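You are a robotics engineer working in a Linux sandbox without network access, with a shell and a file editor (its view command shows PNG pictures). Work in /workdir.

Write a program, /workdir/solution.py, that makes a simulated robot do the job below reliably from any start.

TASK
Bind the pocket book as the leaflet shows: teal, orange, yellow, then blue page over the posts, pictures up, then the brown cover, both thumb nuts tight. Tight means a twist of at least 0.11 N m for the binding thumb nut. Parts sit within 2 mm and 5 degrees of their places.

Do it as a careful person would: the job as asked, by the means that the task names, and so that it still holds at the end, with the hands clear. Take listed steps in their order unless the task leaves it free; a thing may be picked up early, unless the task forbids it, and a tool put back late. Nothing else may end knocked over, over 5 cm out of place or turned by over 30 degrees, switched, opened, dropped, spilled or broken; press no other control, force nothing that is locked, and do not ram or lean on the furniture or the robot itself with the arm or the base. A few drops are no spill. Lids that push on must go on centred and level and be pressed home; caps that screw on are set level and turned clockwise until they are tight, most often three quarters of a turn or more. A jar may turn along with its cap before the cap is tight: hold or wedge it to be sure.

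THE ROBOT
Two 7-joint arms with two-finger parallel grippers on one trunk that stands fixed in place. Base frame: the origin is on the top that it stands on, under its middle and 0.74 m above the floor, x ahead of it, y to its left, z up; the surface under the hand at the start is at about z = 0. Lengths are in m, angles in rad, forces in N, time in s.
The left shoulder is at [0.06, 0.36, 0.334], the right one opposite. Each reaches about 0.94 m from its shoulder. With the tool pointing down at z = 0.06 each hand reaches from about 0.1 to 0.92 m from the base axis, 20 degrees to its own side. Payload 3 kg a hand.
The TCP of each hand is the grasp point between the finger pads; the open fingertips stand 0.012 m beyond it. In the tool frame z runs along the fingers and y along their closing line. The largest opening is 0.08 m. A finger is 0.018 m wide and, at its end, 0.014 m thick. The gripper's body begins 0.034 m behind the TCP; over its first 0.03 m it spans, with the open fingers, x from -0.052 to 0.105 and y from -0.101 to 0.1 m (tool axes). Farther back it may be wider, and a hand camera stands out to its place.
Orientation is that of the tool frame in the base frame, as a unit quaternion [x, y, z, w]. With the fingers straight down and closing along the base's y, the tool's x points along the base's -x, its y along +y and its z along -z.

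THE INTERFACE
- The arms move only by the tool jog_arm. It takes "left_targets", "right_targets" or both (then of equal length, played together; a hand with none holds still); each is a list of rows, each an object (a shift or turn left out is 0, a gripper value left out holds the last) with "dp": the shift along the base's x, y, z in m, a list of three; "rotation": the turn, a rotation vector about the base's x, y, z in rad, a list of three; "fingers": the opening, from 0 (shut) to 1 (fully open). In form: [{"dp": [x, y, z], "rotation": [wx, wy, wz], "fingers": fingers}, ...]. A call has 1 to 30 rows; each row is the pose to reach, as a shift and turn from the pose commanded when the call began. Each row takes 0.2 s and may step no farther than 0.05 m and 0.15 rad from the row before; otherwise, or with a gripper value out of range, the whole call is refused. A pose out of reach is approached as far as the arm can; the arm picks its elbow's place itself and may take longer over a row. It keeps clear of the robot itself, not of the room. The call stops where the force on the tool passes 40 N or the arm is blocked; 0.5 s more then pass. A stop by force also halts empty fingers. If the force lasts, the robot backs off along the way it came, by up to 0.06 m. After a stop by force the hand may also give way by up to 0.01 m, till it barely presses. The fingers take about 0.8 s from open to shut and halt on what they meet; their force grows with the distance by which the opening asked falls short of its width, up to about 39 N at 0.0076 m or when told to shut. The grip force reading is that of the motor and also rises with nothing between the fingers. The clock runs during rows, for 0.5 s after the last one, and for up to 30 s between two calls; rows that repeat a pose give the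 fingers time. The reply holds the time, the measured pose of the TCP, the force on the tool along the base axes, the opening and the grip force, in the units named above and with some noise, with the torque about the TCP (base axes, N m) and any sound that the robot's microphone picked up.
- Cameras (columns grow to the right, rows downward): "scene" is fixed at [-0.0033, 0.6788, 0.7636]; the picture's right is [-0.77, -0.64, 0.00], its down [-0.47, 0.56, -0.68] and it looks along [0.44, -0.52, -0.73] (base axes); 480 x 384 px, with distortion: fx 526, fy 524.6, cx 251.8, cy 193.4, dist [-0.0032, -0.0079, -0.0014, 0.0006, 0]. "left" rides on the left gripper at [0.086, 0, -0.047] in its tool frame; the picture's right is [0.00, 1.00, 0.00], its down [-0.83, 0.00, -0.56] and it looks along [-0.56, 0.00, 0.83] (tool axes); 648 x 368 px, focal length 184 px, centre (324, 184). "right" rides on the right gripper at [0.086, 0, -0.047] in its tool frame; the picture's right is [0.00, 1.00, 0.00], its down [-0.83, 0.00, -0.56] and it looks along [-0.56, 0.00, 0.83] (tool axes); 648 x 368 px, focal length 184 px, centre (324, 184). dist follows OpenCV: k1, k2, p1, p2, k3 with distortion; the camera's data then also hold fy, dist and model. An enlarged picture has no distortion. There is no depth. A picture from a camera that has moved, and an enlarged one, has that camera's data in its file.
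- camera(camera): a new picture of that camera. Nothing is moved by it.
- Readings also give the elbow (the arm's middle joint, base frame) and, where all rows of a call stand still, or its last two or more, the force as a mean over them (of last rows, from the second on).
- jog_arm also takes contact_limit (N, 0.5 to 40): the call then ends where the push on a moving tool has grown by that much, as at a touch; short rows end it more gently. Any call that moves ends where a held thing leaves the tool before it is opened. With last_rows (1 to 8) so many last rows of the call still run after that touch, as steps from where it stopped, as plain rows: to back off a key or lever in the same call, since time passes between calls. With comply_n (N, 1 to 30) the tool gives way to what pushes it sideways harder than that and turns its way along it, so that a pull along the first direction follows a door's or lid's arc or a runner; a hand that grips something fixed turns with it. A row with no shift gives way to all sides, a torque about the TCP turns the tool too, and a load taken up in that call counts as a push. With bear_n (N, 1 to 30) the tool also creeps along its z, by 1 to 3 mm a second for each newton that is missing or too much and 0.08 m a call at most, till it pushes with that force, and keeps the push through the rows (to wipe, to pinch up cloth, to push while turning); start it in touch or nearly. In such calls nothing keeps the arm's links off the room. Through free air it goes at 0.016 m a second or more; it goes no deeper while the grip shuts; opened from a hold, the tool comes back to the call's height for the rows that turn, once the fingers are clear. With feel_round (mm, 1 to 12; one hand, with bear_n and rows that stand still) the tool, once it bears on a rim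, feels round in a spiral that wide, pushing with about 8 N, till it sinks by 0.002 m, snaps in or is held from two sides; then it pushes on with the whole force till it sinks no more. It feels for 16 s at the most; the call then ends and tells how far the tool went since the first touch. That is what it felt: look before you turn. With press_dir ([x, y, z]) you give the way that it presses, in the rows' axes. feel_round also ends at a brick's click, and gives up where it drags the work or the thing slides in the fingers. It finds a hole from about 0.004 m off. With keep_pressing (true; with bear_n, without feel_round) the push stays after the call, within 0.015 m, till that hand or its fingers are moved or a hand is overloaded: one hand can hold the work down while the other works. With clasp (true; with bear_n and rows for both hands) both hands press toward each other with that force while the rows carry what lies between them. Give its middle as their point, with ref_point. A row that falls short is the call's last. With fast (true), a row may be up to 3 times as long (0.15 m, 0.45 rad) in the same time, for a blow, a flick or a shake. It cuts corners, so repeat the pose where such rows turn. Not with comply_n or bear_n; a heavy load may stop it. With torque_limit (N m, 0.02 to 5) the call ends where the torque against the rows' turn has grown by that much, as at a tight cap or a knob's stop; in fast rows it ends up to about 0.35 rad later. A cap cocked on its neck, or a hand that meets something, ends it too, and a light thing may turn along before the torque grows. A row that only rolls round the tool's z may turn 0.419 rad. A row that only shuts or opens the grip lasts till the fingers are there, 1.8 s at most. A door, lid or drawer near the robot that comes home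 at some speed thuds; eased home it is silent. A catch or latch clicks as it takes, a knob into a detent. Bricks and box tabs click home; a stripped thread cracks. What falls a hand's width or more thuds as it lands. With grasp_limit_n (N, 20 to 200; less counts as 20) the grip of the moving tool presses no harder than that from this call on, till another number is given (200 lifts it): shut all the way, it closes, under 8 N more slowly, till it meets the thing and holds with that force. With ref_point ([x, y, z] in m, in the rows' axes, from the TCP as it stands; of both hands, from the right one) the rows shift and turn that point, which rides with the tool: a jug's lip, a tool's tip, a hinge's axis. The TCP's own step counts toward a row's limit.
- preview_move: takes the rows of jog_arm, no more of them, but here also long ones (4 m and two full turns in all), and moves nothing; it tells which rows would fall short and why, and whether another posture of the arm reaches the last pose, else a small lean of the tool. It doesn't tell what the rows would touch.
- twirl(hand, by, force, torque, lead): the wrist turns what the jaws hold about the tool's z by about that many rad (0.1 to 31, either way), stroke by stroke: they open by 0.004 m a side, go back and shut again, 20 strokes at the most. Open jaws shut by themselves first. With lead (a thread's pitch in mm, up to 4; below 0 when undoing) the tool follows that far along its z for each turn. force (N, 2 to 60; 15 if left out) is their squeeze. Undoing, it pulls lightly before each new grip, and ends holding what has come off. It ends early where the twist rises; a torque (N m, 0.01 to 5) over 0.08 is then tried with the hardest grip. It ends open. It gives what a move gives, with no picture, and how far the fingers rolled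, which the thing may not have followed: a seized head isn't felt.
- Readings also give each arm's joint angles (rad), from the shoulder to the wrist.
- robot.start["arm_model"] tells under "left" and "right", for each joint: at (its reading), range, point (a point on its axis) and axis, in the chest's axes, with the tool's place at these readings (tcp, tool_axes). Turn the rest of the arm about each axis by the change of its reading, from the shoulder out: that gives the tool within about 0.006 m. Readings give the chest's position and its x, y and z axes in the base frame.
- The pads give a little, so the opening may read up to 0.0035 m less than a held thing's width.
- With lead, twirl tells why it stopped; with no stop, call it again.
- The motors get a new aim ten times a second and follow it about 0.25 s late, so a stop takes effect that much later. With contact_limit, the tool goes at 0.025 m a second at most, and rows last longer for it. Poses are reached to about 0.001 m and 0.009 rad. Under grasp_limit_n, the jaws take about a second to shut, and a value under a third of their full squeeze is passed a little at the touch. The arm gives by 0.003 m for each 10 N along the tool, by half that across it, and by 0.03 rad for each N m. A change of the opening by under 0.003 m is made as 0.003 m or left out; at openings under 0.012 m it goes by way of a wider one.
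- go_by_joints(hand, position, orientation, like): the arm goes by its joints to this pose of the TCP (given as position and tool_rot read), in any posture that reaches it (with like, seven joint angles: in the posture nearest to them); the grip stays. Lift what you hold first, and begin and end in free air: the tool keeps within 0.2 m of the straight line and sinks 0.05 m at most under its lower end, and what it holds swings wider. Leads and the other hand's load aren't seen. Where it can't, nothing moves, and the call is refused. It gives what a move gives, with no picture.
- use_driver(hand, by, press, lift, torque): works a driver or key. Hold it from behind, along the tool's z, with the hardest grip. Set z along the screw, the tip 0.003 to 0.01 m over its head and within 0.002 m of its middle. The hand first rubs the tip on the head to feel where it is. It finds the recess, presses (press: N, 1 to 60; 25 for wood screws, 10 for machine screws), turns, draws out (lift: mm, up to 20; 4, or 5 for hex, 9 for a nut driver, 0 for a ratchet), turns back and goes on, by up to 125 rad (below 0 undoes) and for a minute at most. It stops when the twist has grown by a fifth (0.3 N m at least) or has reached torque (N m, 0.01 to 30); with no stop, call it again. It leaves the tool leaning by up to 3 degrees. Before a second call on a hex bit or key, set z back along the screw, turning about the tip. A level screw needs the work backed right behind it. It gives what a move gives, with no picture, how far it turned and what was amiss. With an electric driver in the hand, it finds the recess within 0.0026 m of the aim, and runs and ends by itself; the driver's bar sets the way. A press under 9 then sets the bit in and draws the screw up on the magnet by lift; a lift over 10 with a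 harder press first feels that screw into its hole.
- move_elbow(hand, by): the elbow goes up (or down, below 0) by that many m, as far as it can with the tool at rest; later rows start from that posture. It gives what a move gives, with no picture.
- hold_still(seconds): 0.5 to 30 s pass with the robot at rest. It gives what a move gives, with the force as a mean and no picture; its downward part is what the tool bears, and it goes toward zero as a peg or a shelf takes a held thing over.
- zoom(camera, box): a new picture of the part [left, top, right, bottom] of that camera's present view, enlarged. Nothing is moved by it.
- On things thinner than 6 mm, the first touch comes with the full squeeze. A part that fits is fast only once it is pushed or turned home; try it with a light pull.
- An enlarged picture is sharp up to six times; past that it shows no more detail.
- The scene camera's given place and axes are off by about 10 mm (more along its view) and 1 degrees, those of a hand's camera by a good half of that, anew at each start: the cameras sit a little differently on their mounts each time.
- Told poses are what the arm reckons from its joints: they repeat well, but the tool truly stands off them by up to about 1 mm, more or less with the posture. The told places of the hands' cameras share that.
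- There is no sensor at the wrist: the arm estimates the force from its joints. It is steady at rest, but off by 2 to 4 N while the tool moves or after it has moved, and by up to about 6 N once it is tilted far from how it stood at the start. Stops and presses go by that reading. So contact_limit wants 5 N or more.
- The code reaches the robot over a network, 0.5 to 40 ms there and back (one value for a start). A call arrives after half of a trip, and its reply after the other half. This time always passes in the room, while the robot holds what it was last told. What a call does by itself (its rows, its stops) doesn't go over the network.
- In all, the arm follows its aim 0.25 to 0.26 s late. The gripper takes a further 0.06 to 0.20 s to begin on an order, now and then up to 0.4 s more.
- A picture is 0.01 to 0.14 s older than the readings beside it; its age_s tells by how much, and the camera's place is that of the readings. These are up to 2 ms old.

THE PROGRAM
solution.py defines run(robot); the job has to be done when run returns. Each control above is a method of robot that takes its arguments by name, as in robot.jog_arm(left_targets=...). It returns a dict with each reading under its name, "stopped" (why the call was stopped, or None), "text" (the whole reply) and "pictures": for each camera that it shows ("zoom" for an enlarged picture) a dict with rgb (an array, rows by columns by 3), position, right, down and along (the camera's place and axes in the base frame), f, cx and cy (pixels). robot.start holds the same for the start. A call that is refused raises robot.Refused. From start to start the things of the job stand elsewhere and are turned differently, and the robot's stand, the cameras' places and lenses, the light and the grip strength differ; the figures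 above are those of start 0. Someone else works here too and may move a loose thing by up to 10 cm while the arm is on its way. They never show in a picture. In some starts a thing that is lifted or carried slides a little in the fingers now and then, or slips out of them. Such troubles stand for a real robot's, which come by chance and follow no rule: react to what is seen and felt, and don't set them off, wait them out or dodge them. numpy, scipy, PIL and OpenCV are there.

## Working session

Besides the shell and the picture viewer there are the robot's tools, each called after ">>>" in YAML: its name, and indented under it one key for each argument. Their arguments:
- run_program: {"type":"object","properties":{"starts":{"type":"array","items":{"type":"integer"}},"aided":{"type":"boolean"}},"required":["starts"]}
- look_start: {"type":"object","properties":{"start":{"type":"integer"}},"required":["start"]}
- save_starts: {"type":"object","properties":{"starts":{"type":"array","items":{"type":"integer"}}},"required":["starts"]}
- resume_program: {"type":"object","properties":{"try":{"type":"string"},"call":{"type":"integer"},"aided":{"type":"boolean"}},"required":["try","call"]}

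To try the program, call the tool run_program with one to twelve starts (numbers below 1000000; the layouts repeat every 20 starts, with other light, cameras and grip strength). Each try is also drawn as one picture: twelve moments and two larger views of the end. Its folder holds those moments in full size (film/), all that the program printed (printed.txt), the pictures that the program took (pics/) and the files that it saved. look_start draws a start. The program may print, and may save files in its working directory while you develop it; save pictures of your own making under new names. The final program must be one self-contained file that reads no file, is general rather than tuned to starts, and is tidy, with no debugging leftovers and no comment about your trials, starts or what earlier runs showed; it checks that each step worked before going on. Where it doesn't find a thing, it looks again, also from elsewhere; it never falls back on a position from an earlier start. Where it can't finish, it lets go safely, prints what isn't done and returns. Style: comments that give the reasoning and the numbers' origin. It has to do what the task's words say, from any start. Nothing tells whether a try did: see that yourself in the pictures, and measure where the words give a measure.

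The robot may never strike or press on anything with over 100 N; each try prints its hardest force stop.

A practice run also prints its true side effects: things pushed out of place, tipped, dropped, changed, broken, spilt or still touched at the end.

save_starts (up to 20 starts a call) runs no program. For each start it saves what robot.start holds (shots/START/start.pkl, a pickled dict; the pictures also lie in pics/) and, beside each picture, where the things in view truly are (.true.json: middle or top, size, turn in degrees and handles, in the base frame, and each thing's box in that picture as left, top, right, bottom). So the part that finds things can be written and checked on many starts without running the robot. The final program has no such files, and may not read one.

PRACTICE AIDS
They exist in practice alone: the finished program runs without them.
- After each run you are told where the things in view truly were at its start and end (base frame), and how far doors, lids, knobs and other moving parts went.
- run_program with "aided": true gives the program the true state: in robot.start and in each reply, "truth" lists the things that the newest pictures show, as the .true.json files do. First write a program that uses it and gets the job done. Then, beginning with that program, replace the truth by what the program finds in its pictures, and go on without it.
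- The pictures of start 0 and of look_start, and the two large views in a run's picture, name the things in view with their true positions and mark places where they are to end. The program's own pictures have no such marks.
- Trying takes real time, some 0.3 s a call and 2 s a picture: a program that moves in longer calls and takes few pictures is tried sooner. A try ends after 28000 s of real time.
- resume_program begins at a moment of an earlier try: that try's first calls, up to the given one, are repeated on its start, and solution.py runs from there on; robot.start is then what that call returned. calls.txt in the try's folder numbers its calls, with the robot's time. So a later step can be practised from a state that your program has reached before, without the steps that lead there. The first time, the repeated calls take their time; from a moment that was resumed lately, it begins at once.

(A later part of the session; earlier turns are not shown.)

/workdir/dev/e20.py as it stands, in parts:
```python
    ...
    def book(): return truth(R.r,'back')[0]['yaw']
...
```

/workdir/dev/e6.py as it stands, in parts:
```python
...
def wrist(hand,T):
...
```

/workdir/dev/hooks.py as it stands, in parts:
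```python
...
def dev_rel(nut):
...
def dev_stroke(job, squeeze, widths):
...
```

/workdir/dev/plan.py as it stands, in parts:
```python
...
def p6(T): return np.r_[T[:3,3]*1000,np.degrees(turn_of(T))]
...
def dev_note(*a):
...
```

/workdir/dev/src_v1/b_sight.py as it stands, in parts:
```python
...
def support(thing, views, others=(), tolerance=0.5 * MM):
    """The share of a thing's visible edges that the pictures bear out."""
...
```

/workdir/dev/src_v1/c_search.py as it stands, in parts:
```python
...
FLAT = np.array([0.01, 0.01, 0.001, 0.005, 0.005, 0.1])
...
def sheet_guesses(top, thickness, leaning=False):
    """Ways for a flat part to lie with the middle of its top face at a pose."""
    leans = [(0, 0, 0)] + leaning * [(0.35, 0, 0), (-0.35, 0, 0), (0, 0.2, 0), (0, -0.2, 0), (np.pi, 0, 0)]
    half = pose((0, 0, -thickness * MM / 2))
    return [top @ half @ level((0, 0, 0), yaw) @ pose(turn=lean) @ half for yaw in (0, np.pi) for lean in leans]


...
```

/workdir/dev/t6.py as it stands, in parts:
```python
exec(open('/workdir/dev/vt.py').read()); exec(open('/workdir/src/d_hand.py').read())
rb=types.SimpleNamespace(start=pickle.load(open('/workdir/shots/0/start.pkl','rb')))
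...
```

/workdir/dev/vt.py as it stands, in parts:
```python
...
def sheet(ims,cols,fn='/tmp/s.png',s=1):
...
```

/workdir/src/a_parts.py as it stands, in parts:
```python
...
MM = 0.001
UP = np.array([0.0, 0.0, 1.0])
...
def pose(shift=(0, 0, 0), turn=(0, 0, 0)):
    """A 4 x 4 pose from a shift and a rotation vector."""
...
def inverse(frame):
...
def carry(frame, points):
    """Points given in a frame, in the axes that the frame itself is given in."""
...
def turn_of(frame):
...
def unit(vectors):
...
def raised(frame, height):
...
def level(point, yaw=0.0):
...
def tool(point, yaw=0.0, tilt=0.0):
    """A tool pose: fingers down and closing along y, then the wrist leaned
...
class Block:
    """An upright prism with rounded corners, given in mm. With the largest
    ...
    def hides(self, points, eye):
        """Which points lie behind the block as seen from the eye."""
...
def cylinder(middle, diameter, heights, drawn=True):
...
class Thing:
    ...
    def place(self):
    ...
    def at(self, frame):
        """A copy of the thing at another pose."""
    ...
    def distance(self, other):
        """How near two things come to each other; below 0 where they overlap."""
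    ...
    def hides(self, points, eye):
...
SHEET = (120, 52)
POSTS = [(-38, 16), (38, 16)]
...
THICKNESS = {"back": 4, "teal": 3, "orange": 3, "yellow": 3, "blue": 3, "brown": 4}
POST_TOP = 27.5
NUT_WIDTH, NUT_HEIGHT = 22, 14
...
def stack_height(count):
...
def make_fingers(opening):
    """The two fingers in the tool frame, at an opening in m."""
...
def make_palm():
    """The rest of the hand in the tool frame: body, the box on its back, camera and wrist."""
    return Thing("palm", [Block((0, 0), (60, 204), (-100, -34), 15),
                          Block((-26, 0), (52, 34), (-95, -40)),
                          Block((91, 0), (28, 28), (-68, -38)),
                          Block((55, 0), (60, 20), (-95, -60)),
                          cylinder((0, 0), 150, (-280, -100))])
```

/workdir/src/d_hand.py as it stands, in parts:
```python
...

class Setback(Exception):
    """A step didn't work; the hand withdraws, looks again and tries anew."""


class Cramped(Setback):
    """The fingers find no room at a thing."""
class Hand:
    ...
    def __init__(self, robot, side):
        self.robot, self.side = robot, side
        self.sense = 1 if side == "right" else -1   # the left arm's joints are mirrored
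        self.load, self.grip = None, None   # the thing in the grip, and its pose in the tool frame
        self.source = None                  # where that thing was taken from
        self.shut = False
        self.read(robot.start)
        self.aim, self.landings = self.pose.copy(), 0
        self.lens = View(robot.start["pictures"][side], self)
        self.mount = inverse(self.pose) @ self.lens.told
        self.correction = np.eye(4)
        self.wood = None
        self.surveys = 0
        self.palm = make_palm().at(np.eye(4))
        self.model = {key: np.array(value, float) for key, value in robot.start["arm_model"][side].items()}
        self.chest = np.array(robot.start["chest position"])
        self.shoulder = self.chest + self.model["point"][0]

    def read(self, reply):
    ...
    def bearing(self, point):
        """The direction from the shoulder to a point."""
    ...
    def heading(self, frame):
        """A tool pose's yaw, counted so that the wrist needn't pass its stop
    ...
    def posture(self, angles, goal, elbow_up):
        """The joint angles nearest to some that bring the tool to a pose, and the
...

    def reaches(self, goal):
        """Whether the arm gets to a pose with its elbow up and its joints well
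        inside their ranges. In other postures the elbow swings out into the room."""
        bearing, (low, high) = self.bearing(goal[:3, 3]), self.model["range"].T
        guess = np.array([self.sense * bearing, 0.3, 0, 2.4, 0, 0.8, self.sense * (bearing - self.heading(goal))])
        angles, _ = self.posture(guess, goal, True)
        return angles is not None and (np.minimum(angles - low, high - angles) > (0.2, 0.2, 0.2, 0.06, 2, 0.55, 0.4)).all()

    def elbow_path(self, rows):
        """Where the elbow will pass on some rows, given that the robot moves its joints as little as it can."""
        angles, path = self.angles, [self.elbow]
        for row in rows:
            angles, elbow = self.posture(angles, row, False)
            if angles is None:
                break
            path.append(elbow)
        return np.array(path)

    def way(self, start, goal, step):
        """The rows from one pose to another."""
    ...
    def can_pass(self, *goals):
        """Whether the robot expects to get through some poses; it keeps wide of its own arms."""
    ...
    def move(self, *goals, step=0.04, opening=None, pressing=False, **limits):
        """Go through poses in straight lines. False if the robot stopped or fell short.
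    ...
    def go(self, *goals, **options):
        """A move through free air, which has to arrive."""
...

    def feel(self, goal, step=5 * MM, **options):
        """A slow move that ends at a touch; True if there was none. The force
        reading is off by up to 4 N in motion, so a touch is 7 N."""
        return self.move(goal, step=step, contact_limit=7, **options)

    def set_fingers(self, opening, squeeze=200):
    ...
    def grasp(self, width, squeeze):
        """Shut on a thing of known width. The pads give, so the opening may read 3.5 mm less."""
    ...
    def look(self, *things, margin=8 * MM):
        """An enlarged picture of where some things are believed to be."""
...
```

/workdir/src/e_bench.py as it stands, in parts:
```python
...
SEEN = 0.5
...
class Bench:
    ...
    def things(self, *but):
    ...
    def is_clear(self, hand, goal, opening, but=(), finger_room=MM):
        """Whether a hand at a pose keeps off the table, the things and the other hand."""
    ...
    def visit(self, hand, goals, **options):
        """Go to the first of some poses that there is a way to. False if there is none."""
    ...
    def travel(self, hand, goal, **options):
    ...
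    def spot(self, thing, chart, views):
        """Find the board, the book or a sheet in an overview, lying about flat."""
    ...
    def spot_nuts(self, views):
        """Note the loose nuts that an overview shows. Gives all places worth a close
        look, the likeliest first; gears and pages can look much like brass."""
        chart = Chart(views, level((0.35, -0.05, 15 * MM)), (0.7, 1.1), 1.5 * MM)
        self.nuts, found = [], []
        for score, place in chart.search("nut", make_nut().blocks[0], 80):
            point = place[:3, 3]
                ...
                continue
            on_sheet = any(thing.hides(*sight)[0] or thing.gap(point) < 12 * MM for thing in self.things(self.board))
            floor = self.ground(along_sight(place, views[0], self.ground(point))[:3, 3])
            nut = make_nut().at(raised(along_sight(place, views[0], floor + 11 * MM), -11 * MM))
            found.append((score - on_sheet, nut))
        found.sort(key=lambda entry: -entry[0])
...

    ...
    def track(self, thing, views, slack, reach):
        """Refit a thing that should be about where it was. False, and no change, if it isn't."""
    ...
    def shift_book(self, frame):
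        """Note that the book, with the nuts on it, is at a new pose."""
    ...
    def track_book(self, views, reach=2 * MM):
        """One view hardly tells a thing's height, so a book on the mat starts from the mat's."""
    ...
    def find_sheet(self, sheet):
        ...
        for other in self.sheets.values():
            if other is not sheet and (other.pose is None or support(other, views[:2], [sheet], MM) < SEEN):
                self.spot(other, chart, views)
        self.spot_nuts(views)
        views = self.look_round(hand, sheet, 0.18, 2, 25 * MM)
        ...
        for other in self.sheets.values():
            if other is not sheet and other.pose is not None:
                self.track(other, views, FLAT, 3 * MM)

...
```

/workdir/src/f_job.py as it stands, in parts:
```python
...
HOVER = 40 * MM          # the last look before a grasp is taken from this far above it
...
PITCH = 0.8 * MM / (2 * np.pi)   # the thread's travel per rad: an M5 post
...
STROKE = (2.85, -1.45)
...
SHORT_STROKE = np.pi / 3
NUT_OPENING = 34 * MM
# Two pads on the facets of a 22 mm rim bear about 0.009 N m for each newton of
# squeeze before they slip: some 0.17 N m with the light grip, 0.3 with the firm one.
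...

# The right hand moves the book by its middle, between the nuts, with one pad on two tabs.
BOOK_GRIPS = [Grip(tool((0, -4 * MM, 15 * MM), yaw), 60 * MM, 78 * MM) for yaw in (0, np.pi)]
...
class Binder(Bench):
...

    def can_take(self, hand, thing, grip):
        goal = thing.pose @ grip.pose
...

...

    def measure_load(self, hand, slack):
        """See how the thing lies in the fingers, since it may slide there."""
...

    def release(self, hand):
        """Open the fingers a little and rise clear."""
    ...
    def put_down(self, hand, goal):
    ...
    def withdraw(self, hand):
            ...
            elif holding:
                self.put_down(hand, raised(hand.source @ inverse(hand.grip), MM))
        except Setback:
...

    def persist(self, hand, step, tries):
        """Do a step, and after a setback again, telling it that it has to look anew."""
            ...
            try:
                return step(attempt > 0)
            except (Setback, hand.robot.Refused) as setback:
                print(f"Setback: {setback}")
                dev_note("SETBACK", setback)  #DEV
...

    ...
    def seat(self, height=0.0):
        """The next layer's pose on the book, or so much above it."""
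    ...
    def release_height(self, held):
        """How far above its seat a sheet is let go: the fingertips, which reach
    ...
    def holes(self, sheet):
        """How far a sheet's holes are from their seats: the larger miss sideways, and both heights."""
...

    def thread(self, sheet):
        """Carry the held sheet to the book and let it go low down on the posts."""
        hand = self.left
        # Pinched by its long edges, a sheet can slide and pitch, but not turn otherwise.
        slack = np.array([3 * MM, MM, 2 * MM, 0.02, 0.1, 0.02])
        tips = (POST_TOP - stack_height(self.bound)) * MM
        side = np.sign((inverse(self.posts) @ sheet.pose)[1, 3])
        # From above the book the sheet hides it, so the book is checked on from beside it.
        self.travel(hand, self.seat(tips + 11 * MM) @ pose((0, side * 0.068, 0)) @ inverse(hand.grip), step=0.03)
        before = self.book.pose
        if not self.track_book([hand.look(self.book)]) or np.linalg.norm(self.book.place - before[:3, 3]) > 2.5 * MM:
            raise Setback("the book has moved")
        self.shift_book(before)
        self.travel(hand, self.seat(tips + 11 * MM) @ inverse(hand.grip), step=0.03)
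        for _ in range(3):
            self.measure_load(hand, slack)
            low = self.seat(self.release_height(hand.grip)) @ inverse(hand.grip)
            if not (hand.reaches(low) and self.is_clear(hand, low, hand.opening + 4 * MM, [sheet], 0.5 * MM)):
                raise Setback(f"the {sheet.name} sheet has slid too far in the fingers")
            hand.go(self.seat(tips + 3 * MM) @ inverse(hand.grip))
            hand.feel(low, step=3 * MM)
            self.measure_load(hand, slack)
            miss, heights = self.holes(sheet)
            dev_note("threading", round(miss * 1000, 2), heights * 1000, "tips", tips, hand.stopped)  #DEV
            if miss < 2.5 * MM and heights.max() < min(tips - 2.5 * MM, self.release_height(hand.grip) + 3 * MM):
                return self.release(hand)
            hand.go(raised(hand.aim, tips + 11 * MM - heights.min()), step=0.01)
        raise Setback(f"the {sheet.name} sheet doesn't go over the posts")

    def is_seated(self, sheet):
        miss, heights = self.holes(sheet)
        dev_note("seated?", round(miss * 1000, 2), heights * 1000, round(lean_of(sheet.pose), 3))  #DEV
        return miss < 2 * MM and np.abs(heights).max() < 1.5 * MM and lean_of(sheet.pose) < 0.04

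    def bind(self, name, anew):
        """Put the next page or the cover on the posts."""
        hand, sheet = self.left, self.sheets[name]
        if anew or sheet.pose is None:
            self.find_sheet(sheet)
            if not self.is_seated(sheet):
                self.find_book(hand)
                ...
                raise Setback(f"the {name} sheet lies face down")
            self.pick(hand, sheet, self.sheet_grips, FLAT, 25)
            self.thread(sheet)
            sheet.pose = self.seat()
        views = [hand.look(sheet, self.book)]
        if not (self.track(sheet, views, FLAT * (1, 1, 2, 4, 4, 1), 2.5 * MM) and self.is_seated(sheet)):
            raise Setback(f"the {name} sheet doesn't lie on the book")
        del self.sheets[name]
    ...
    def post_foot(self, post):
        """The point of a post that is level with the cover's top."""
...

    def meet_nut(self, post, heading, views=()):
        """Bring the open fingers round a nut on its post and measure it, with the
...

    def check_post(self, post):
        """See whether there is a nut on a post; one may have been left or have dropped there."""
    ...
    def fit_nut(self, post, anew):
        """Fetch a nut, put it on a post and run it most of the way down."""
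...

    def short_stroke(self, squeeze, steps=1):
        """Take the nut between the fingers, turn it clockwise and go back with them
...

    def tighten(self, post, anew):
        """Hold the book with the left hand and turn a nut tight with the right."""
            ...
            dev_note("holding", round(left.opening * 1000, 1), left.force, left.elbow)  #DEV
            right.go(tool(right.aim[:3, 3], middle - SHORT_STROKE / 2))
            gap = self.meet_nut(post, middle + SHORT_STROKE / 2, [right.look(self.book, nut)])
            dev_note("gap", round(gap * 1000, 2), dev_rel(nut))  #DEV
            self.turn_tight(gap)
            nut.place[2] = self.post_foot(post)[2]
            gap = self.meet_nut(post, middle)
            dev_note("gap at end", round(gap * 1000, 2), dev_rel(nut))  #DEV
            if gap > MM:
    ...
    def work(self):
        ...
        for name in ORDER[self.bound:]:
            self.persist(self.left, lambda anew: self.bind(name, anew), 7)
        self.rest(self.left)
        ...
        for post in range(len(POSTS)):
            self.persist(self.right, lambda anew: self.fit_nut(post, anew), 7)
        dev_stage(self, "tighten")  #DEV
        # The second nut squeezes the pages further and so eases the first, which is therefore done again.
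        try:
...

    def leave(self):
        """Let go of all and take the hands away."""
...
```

```bash
cd /workdir
cp -r src dev/src_v2 && python3 - <<'EOF'
def edit(p,pairs):
    s=open(p).read()
    for a,b in pairs:
        if isinstance(a,tuple):
            i=s.index(a[0]); j=s.index(a[1],i); s=s[:i]+b+s[j:]
        else:
            assert s.count(a)==1,(p,a,s.count(a)); s=s.replace(a,b)
    open(p,'w').write(s)
edit('src/a_parts.py',[('''    """The rest of the hand in the tool frame: body, the box on its back, camera and wrist."""''','''    """The rest of the hand in the tool frame: body, the box on its back,
    camera and boom, the flange with its knob, and the wrist."""'''),
('''                          cylinder((0, 0), 150, (-280, -100))])''','''                          cylinder((0, 0), 100, (-160, -100)),
                          Block((-36, 0), (72, 144), (-160, -100), 27),
                          cylinder((0, 0), 150, (-280, -160))])''')])
edit('src/c_search.py',[('''    leans = [(0, 0, 0)] + leaning * [(0.35, 0, 0), (-0.35, 0, 0), (0, 0.2, 0), (0, -0.2, 0), (np.pi, 0, 0)]
''','''    leans = [(0, 0, 0)] + leaning * [(0.3, 0, 0), (-0.3, 0, 0), (0, 0.2, 0), (0, -0.2, 0),
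                                     (0.65, 0, 0), (-0.65, 0, 0), (np.pi, 0, 0)]
''')])
edit('src/d_hand.py',[
(('    def reaches(','    def elbow_path('),'''    def reaches(self, goal, strained=False):
        """Whether the arm gets to a pose with its elbow up and its joints well inside
        their ranges. Strained, it may also straighten its wrist and swing its elbow a little."""
        bearing, (low, high) = self.bearing(goal[:3, 3]), self.model["range"].T
        guess = np.array([self.sense * bearing, 0.3, 0, 2.4, 0, 0.8, self.sense * (bearing - self.heading(goal))])
        angles, _ = self.posture(guess, goal, True)
        if angles is not None and (np.minimum(angles - low, high - angles) > EASY).all():
            return True
        angles, _ = self.posture(guess, goal, False) if strained else (None, None)
        return angles is not None and (np.minimum(angles - low, high - angles) > STRAINED).all()

'''),
('''class Setback(Exception):''','''# How far each joint is to stay from its stops, in rad.
EASY = (0.2, 0.2, 0.2, 0.06, 2.0, 0.55, 0.4)
STRAINED = (0.2, 0.2, 2.1, 0.06, 1.5, 0.2, 0.4)


class Setback(Exception):'''),
('''        self.source = None                  # where that thing was taken from''','''        self.source = None                  # the tool's pose when it took that thing'''),
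])
edit('src/e_bench.py',[
('''            on_sheet = any(thing.hides(*sight)[0] or thing.gap(point) < 12 * MM for thing in self.things(self.board))
''','''            printed = any(thing.hides(*sight)[0] or thing.gap(point) < 12 * MM for thing in self.things(self.board))
            printed = printed or bool(self.leaflet and self.leaflet.hides(*sight)[0])
'''),
('found.append((score - on_sheet, nut))','found.append((score - printed, nut))'),
('''the likeliest first; gears and pages can look much like brass."""''','''the likeliest first; what is printed on the pages and the leaflet can look much like brass."""'''),
('''            if other is not sheet and (other.pose is None or support(other, views[:2], [sheet], MM) < SEEN):
                self.spot(other, chart, views)
''','''            # One that it has fallen on is partly hidden, and is taken to be where it was.
            if other is not sheet and (other.pose is None or other.distance(sheet) > 5 * MM
                                       and support(other, views[:2], [sheet], MM) < SEEN):
                self.spot(other, chart, views)
'''),
('''            if other is not sheet and other.pose is not None:
                self.track(other, views, FLAT, 3 * MM)''','''            if other is not sheet and other.pose is not None:
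                self.track(other, views, FLAT, 2 * MM)'''),
])
edit('src/f_job.py',[
(('# Two pads on the facets','# The right hand moves the book'),'''# Two pads on the facets of a 22 mm rim bear about 0.01 N m for each newton of squeeze
# before they slip. With 26 N that is over twice the 0.11 N m asked, and strips no thread.
LIGHT, TWISTING, FIRM = 20, 26, 36

'''),
(('    def can_take(','    def measure_load('),'''    def can_take(self, hand, thing, grip, strained=True):
        goal = thing.pose @ grip.pose
        if any(np.linalg.norm((goal - other)[:3, 3]) < 6 * MM and np.linalg.norm(turn_of(inverse(other) @ goal)) < 0.4
               for other in self.failed):
            return False
        return (self.is_clear(hand, goal, grip.opening) and self.is_clear(hand, goal, grip.width, [thing])
                and hand.reaches(goal, strained) and hand.reaches(raised(goal, HOVER), strained)
                and all(self.is_clear(hand, raised(goal, up * MM), grip.opening) for up in (6, 15, 28)))

    def pick(self, hand, thing, grips, slack, squeeze):
        """Take a thing with the first grip there is room for. It is looked at from
        above and again between the open fingers, since it may be moved at any time."""
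        for _ in range(10):
            grip = next((grip for strained in (False, True) for grip in grips(thing)
                         if self.can_take(hand, thing, grip, strained)), None)
            if grip is None and self.failed:
                self.failed = []
                continue
            if grip is None:
                raise Cramped(f"there is no room for the fingers at the {thing.name}")
            goal = thing.pose @ grip.pose
            if not (self.visit(hand, [raised(goal, HOVER)], opening=grip.opening) and hand.can_pass(goal)):
                self.failed.append(goal)
                continue
            if not self.track(thing, [hand.look(thing, margin=15 * MM)], slack, 5 * MM):
                raise Setback(f"the {thing.name} isn't where it was")
            planned, goal = goal, thing.pose @ grip.pose
            if np.linalg.norm((goal - planned)[:2, 3]) < 4 * MM and self.can_take(hand, thing, grip):
                break
        else:
            raise Cramped(f"no grip on the {thing.name} can be reached")
        dev_note("grip", p6(grip.pose), round(grip.opening, 4), "at", p6(goal))  #DEV
        self.failed.append(goal)   # till the step has worked
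        # A grip that only just gets over a sheet's edge is taken on down to what the sheet
        # lies on. If that is another sheet, the fingers could pass its edge and take it too.
        deeper = 0
        if thing.name != "nut" and carry(grip.pose, make_fingers(grip.width).hull)[:, 2].min() > 0:
            stacked = any(thing.distance(other) < 3 * MM for other in self.things(thing, self.board))
            deeper = (0.5 if stacked else 3) * MM
        hand.feel(raised(goal, 15 * MM), step=0.02)
        if hand.stopped or not hand.feel(raised(goal, -deeper), step=(2 if deeper else 5) * MM):
            if hand.pose[2, 3] > goal[2, 3] + (1 if deeper else 2.5) * MM:
                raise Setback(f"a finger met something beside the {thing.name}")
            hand.move(raised(hand.aim, 0.4 * MM), pressing=True)
        before = thing.place.copy()
        if not self.track(thing, [hand.look(thing)], slack, 2 * MM) or np.linalg.norm(thing.place - before) > 3 * MM:
            raise Setback(f"the {thing.name} has moved")
        hand.grasp(grip.width, squeeze)
        held = inverse(hand.pose) @ thing.pose
        held[1, 3] = inverse(grip.pose)[1, 3]   # shutting has centred it
        hand.load, hand.grip, hand.source = thing, held, hand.pose
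        return grip

'''),
('''                self.put_down(hand, raised(hand.source @ inverse(hand.grip), MM))''','''                self.put_down(hand, raised(hand.source, 3 * MM))   # it may have slid down by that much'''),
('''                return step(attempt > 0)
''','''                step(attempt > 0)
                return self.failed.clear()
'''),
(('    def thread(','    def is_seated('),'''    def thread(self, sheet):
        """Carry the held sheet to the book and let it go low down on the posts."""
        hand = self.left
        # Pinched by its long edges, a sheet can slide and pitch, but not turn otherwise.
        slack = np.array([3 * MM, MM, 2 * MM, 0.02, 0.1, 0.02])
        tips = (POST_TOP - stack_height(self.bound)) * MM
        side = np.sign((inverse(self.posts) @ sheet.pose)[1, 3])

        def holding(height, x=0, y=0):
            return self.seat(height) @ pose((x, y, 0)) @ inverse(hand.grip)

        for _ in range(3):
            # From above the book the sheet hides it, so the book is checked on from beside it.
            # That view is good to a millimetre only; what was measured from above is better.
            self.travel(hand, holding(tips + 11 * MM, 0, side * 0.068), step=0.03)
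            before = self.book.pose
            if not self.track_book([hand.look(self.book)]):
                raise Setback("the book has moved")
            if np.linalg.norm((self.book.points - self.book.at(before).points)[:, :2], axis=1).max() < 1.5 * MM:
                self.shift_book(before)
            self.travel(hand, holding(tips + 11 * MM), step=0.03)
            self.measure_load(hand, slack)
            low = holding(self.release_height(hand.grip))
            if not (hand.reaches(low, True) and self.is_clear(hand, low, hand.opening + 4 * MM, [sheet], 0.5 * MM)):
                raise Setback(f"the {sheet.name} sheet has slid too far in the fingers")
            hand.go(holding(tips + 3 * MM))
            # The chamfers catch a hole from 1.1 mm off; a small circling on the way over them adds 0.5 mm.
            hand.feel(*[holding(tips + (1 - 0.35 * k) * MM, 0.7 * MM * np.cos(2.4 * k), 0.7 * MM * np.sin(2.4 * k))
                        for k in range(8)], holding(tips - 3 * MM), pressing=True)
            # A hole that has caught on a tip isn't felt: the sheet just pitches in the fingers.
            self.measure_load(hand, slack)
            dev_note("over tips", self.holes(sheet)[0] * 1000, self.holes(sheet)[1] * 1000, "tips", tips, hand.stopped)  #DEV
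            if self.holes(sheet)[1].max() < tips - 1.2 * MM:
                any(hand.feel(holding(self.release_height(hand.grip)), step=3 * MM) for _ in range(3))
                self.measure_load(hand, slack)
                miss, heights = self.holes(sheet)
                dev_note("threading", round(miss * 1000, 2), heights * 1000, "tips", tips, hand.stopped)  #DEV
                if miss < 2.5 * MM and heights.max() < min(tips - 2.5 * MM, self.release_height(hand.grip) + 3 * MM):
                    return self.release(hand)
            hand.go(raised(hand.aim, tips + 11 * MM - self.holes(sheet)[1].min()), step=0.01)
        raise Setback(f"the {sheet.name} sheet doesn't go over the posts")

    def push_out(self, sheet):
        """A dropped sheet may lie too close to its neighbours for the fingers, or lean on
        them. Pushed lengthwise with the shut fingertips, first one end gets clear of them;
        pushed once more, it lies across the board's edge, where it can't lean sideways."""
        hand, options = self.left, []
        for sense, length, across, (yaw, tilt), depth in product(
                (1, -1), (42, 25), (0, 10, -10, 20, -20), [(0, 0), (0, 0.3), (0, 0.55), (np.pi, 0), (np.pi, -0.3)], (4, 1.5)):
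            end = carry(sheet.pose, np.array([-sense * SHEET[0] / 2, across, THICKNESS[sheet.name]]) * MM)
            axes = level(end, np.arctan2(*(sense * sheet.pose[1::-1, 0])))
            # The fingertips' front edge starts 6 mm short of the sheet's end, depth below its top.
            tips = make_fingers(0).at(tool((0, 0, 0), yaw, tilt)).points
            front = tips[tips[:, 2] < tips[:, 2].min() + 4 * MM, 0].max()
            start = axes @ tool((-front - 6 * MM, 0, -tips[:, 2].min() - depth * MM), yaw, tilt)
            shift = axes[:3, 0] * length * MM
            # Best is about 0.085 m out of the row, on the side away from the robot.
            out = (sheet.place + shift - self.board.place)[0]
            cost = abs(abs(out) - 0.085) / 0.01 + 2 * (out < 0) + abs(across) / 10 + abs(tilt) + (4 - depth) / 4
            options.append((cost, start, pose(shift + axes[:3, 0] * 6 * MM) @ start, sheet.at(pose(shift) @ sheet.pose)))
        for _, start, end, moved in sorted(options, key=lambda option: option[0]):
            if (all(self.is_clear(hand, row, 0, [sheet], 0.7 * MM) for row in hand.way(start, end, 12 * MM))
                    and all(self.is_clear(hand, raised(start, up * MM), 0, (), 0.7 * MM) for up in (0, 15))
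                    and all(hand.reaches(goal, True) for goal in (start, end, raised(start, HOVER)))
                    and not (self.leaflet and moved.distance(self.leaflet) < 10 * MM)
                    and self.visit(hand, [raised(start, 20 * MM)], opening=0)):
                dev_note("push", p6(start), p6(end))  #DEV
                if hand.feel(start):
                    hand.feel(end)
                hand.move(pose(4 * MM * unit((start - end)[:3, 3])) @ hand.aim)
                return hand.go(raised(hand.aim, HOVER))

'''),
('''            self.pick(hand, sheet, self.sheet_grips, FLAT, 25)
''','''            try:
                self.pick(hand, sheet, self.sheet_grips, FLAT, 25)
            except Cramped:
                self.push_out(sheet)
                raise
'''),
(('    def meet_nut(','    def check_post('),'''    def measure_gap(self, post):
        """How far a nut on its post stands off the cover, to about 0.7 mm. One view can't
        tell the nut's height from its distance, but the book in it tells where the post is."""
        nut = self.on_post[post]
        views = [self.right.look(self.book, nut, margin=12 * MM)]
        if not (self.track_book(views, 3 * MM) or self.track_book(views, 8 * MM)):
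            raise Setback("the book has moved")
        nut.pose = level((*self.post_foot(post)[:2], nut.place[2]))
        if not self.track(nut, views, np.array([0.05 * MM, 0.05 * MM, 2 * MM, 0.01, 0.01, 0.01]), 2 * MM):
            raise Setback("the nut isn't to be seen on its post")
        return nut.place[2] - self.post_foot(post)[2]

    def meet_nut(self, post, heading):
        """Bring the open fingers round a nut on its post, and give its gap."""
        hand, nut = self.right, self.on_post[post]
        # Fingers that have just let go of it are better centred on it than the camera can tell.
        slack = 2.5 * MM if np.linalg.norm((nut.place - hand.aim[:3, 3])[:2]) < 8 * MM else 0

        def around():
            middle = hand.aim[:2, 3] if np.linalg.norm((nut.place - hand.aim[:3, 3])[:2]) < slack else nut.place[:2]
            # The fingertips go 8 mm down the rim, which leaves them room over the cover's gears.
            return tool((*middle, nut.place[2] + (NUT_HEIGHT + 4.3) * MM), heading)

        if hand.shut:
            hand.set_fingers(NUT_OPENING)
        if np.linalg.norm((around() - hand.aim)[:3, 3]) > 8 * MM:
            slack = 0
            self.travel(hand, raised(around(), 12 * MM), opening=NUT_OPENING)
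            if not hand.feel(around()):
                raise Setback("a finger met something beside the nut")
        else:
            hand.go(around())
        gap = self.measure_gap(post)
        if np.linalg.norm((around() - hand.pose)[:3, 3]) > 1.2 * MM:
            hand.go(around())
        return gap

    def run_down(self, post):
        """Spin a nut down in long strokes. The book lies loose and would spin along
        with a seated nut, so this ends about 0.8 mm short."""
        hand, nut = self.right, self.on_post[post]
        first, last = hand.bearing(nut.place) + np.array(STROKE)
        gaps = []
        for _ in range(12):
            # The errors of the views from a stroke's two ends largely cancel.
            gap = np.mean([*gaps, self.meet_nut(post, first)])
            dev_note("gap", round(gap * 1000, 2), dev_rel(nut))  #DEV
            if gap < 1.1 * MM:
                return hand.go(raised(hand.aim, HOVER))
            hand.grasp(NUT_WIDTH * MM, FIRM)
            turn, start = min(first - last, (gap - 0.8 * MM) / PITCH), tool(hand.aim[:3, 3], first)
            end = raised(start @ level((0, 0, 0), turn), -turn * PITCH)
            # Aiming 2.5 mm deeper pushes with 5 N, which starts the thread and keeps the book still.
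            # Under that the hand also gives way by a sixth as much, away from its shoulder.
            push = pose(-2.5 * MM * (UP + level((0, 0, 0), hand.bearing(nut.place))[:3, 0] / 6))
            if not hand.move(push @ start, push @ end, pressing=True):
                raise Setback(f"the stroke was stopped: {hand.stopped}")
            hand.move(end, opening=NUT_OPENING, pressing=True)
            hand.set_fingers(NUT_OPENING)
            nut.pose = raised(nut.pose, -turn * PITCH)
            gaps = [self.measure_gap(post)]
        raise Setback("the nut doesn't run down")

'''),
(('    def short_stroke(','    def tighten('),'''    def short_stroke(self, steps):
        """Take the nut between the fingers, turn it clockwise in steps and go back
        with them open. Gives the openings that were read while they were shut."""
        hand, start = self.right, self.right.aim
        hand.grasp(NUT_WIDTH * MM, TWISTING)
        widths = [hand.opening]
        for step in range(1, steps + 1):
            if not hand.move(start @ level((0, 0, 0), SHORT_STROKE * step / steps), pressing=True):
                raise Setback(f"the stroke was stopped: {hand.stopped}")
            widths.append(hand.opening)
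        hand.set_fingers(NUT_OPENING)
        dev_stroke(self, steps, widths)  #DEV
        if not hand.move(raised(start, -SHORT_STROKE * PITCH), pressing=True):
            raise Setback(f"the hand was stopped on its way back: {hand.stopped}")
        return widths

    def turn_tight(self, gap):
        """The arm's torque reading is too coarse for 0.11 N m, so the grip serves as a
        torque limiter. When its pads slip they ride over the corners between the rim's
        facets, which opens and shuts them by 0.45 mm. The opening may read in steps of
        0.23 mm, so less than two such steps is only a hint, to be followed by a closer look."""
        slipped, turned = False, 0
        # The pages give by 0.5 mm under the nut, and the gap may be 0.8 mm more than measured.
        for _ in range(int((max(gap, -0.5 * MM) + 1.6 * MM) / (SHORT_STROKE * PITCH))):
            widths = self.short_stroke(7 if slipped else 3)
            if slipped and np.ptp(widths) > 0.35 * MM:
                return
            slipped = min(np.diff(widths).max(), -np.diff(widths).min()) > 0.12 * MM
            turned += not slipped
            if turned > 1:
                self.tight.clear()   # the pages are squeezed further, which eases the other nut
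        if not slipped:
            raise Setback("the nut doesn't get tight")

'''),
('''            right.go(tool(right.aim[:3, 3], middle - SHORT_STROKE / 2))
            gap = self.meet_nut(post, middle + SHORT_STROKE / 2, [right.look(self.book, nut)])
''','''            # Taking hold has moved the book a little.
            self.measure_gap(post)
            right.go(tool((*nut.place[:2], right.aim[2, 3]), middle + SHORT_STROKE / 2))
            gap = self.meet_nut(post, middle + SHORT_STROKE / 2)
'''),
('''            gap = self.meet_nut(post, middle)
            dev_note("gap at end"''','''            gap = self.measure_gap(post)
            dev_note("gap at end"'''),
('''self.bind(name, anew), 7)''','''self.bind(name, anew), 14)'''),
('''self.fit_nut(post, anew), 7)''','''self.fit_nut(post, anew), 10)'''),
(('        # The second nut squeezes','    def leave('),'''        # The nuts are turned by turns till one is found still tight after the other.
        try:
            for post in (0, 1) * 4:
                self.persist(self.right, lambda anew: self.tighten(post, anew), 4)
                if len(self.tight) == len(POSTS):
                    return
            raise Setback("the nuts don't stay tight")
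        finally:
            self.persist(self.right, self.put_book_back, 3)

'''),
])
edit('src/d_hand.py',[('''    def feel(self, goal, step=5 * MM, **options):''','''    def feel(self, *goals, step=5 * MM, **options):'''),('return self.move(goal, step=step, contact_limit=7, **options)','return self.move(*goals, step=step, contact_limit=7, **options)')])
EOF
python3 dev/build.py dev; grep -n "feel(" src/*.py | cut -c1-160
```

```text
1869 lines
src/d_hand.py:182:    def feel(self, *goals, step=5 * MM, **options):
src/f_job.py:79:        hand.feel(raised(goal, 15 * MM), step=0.02)
src/f_job.py:80:        if hand.stopped or not hand.feel(raised(goal, -deeper), step=(2 if deeper else 5) * MM):
src/f_job.py:113:        hand.feel(goal, step=3 * MM)
src/f_job.py:126:                hand.feel(raised(hand.aim, 20 * MM - hand.aim[2, 3]))
src/f_job.py:212:            hand.feel(*[holding(tips + (1 - 0.35 * k) * MM, 0.7 * MM * np.cos(2.4 * k), 0.7 * MM * np.sin(2.4 * k))
src/f_job.py:218:                any(hand.feel(holding(self.release_height(hand.grip)), step=3 * MM) for _ in range(3))
src/f_job.py:252:                if hand.feel(start):
src/f_job.py:253:                    hand.feel(end)
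src/f_job.py:361:            hand.feel(over_post(tip - 6 * MM), step=1.5 * MM, pressing=True)
src/f_job.py:402:            if not hand.feel(around()):
src/f_job.py:481:            if not hand.feel(self.book.pose @ grip.pose):
src/f_job.py:567:            if not left.feel(way[3]):
```

```bash
cd /workdir; wc -l src/*.py dev/hooks.py
```

```text
   283 src/a_parts.py
   131 src/b_sight.py
   150 src/c_search.py
   232 src/d_hand.py
   350 src/e_bench.py
   648 src/f_job.py
    75 dev/hooks.py
  1869 total
```

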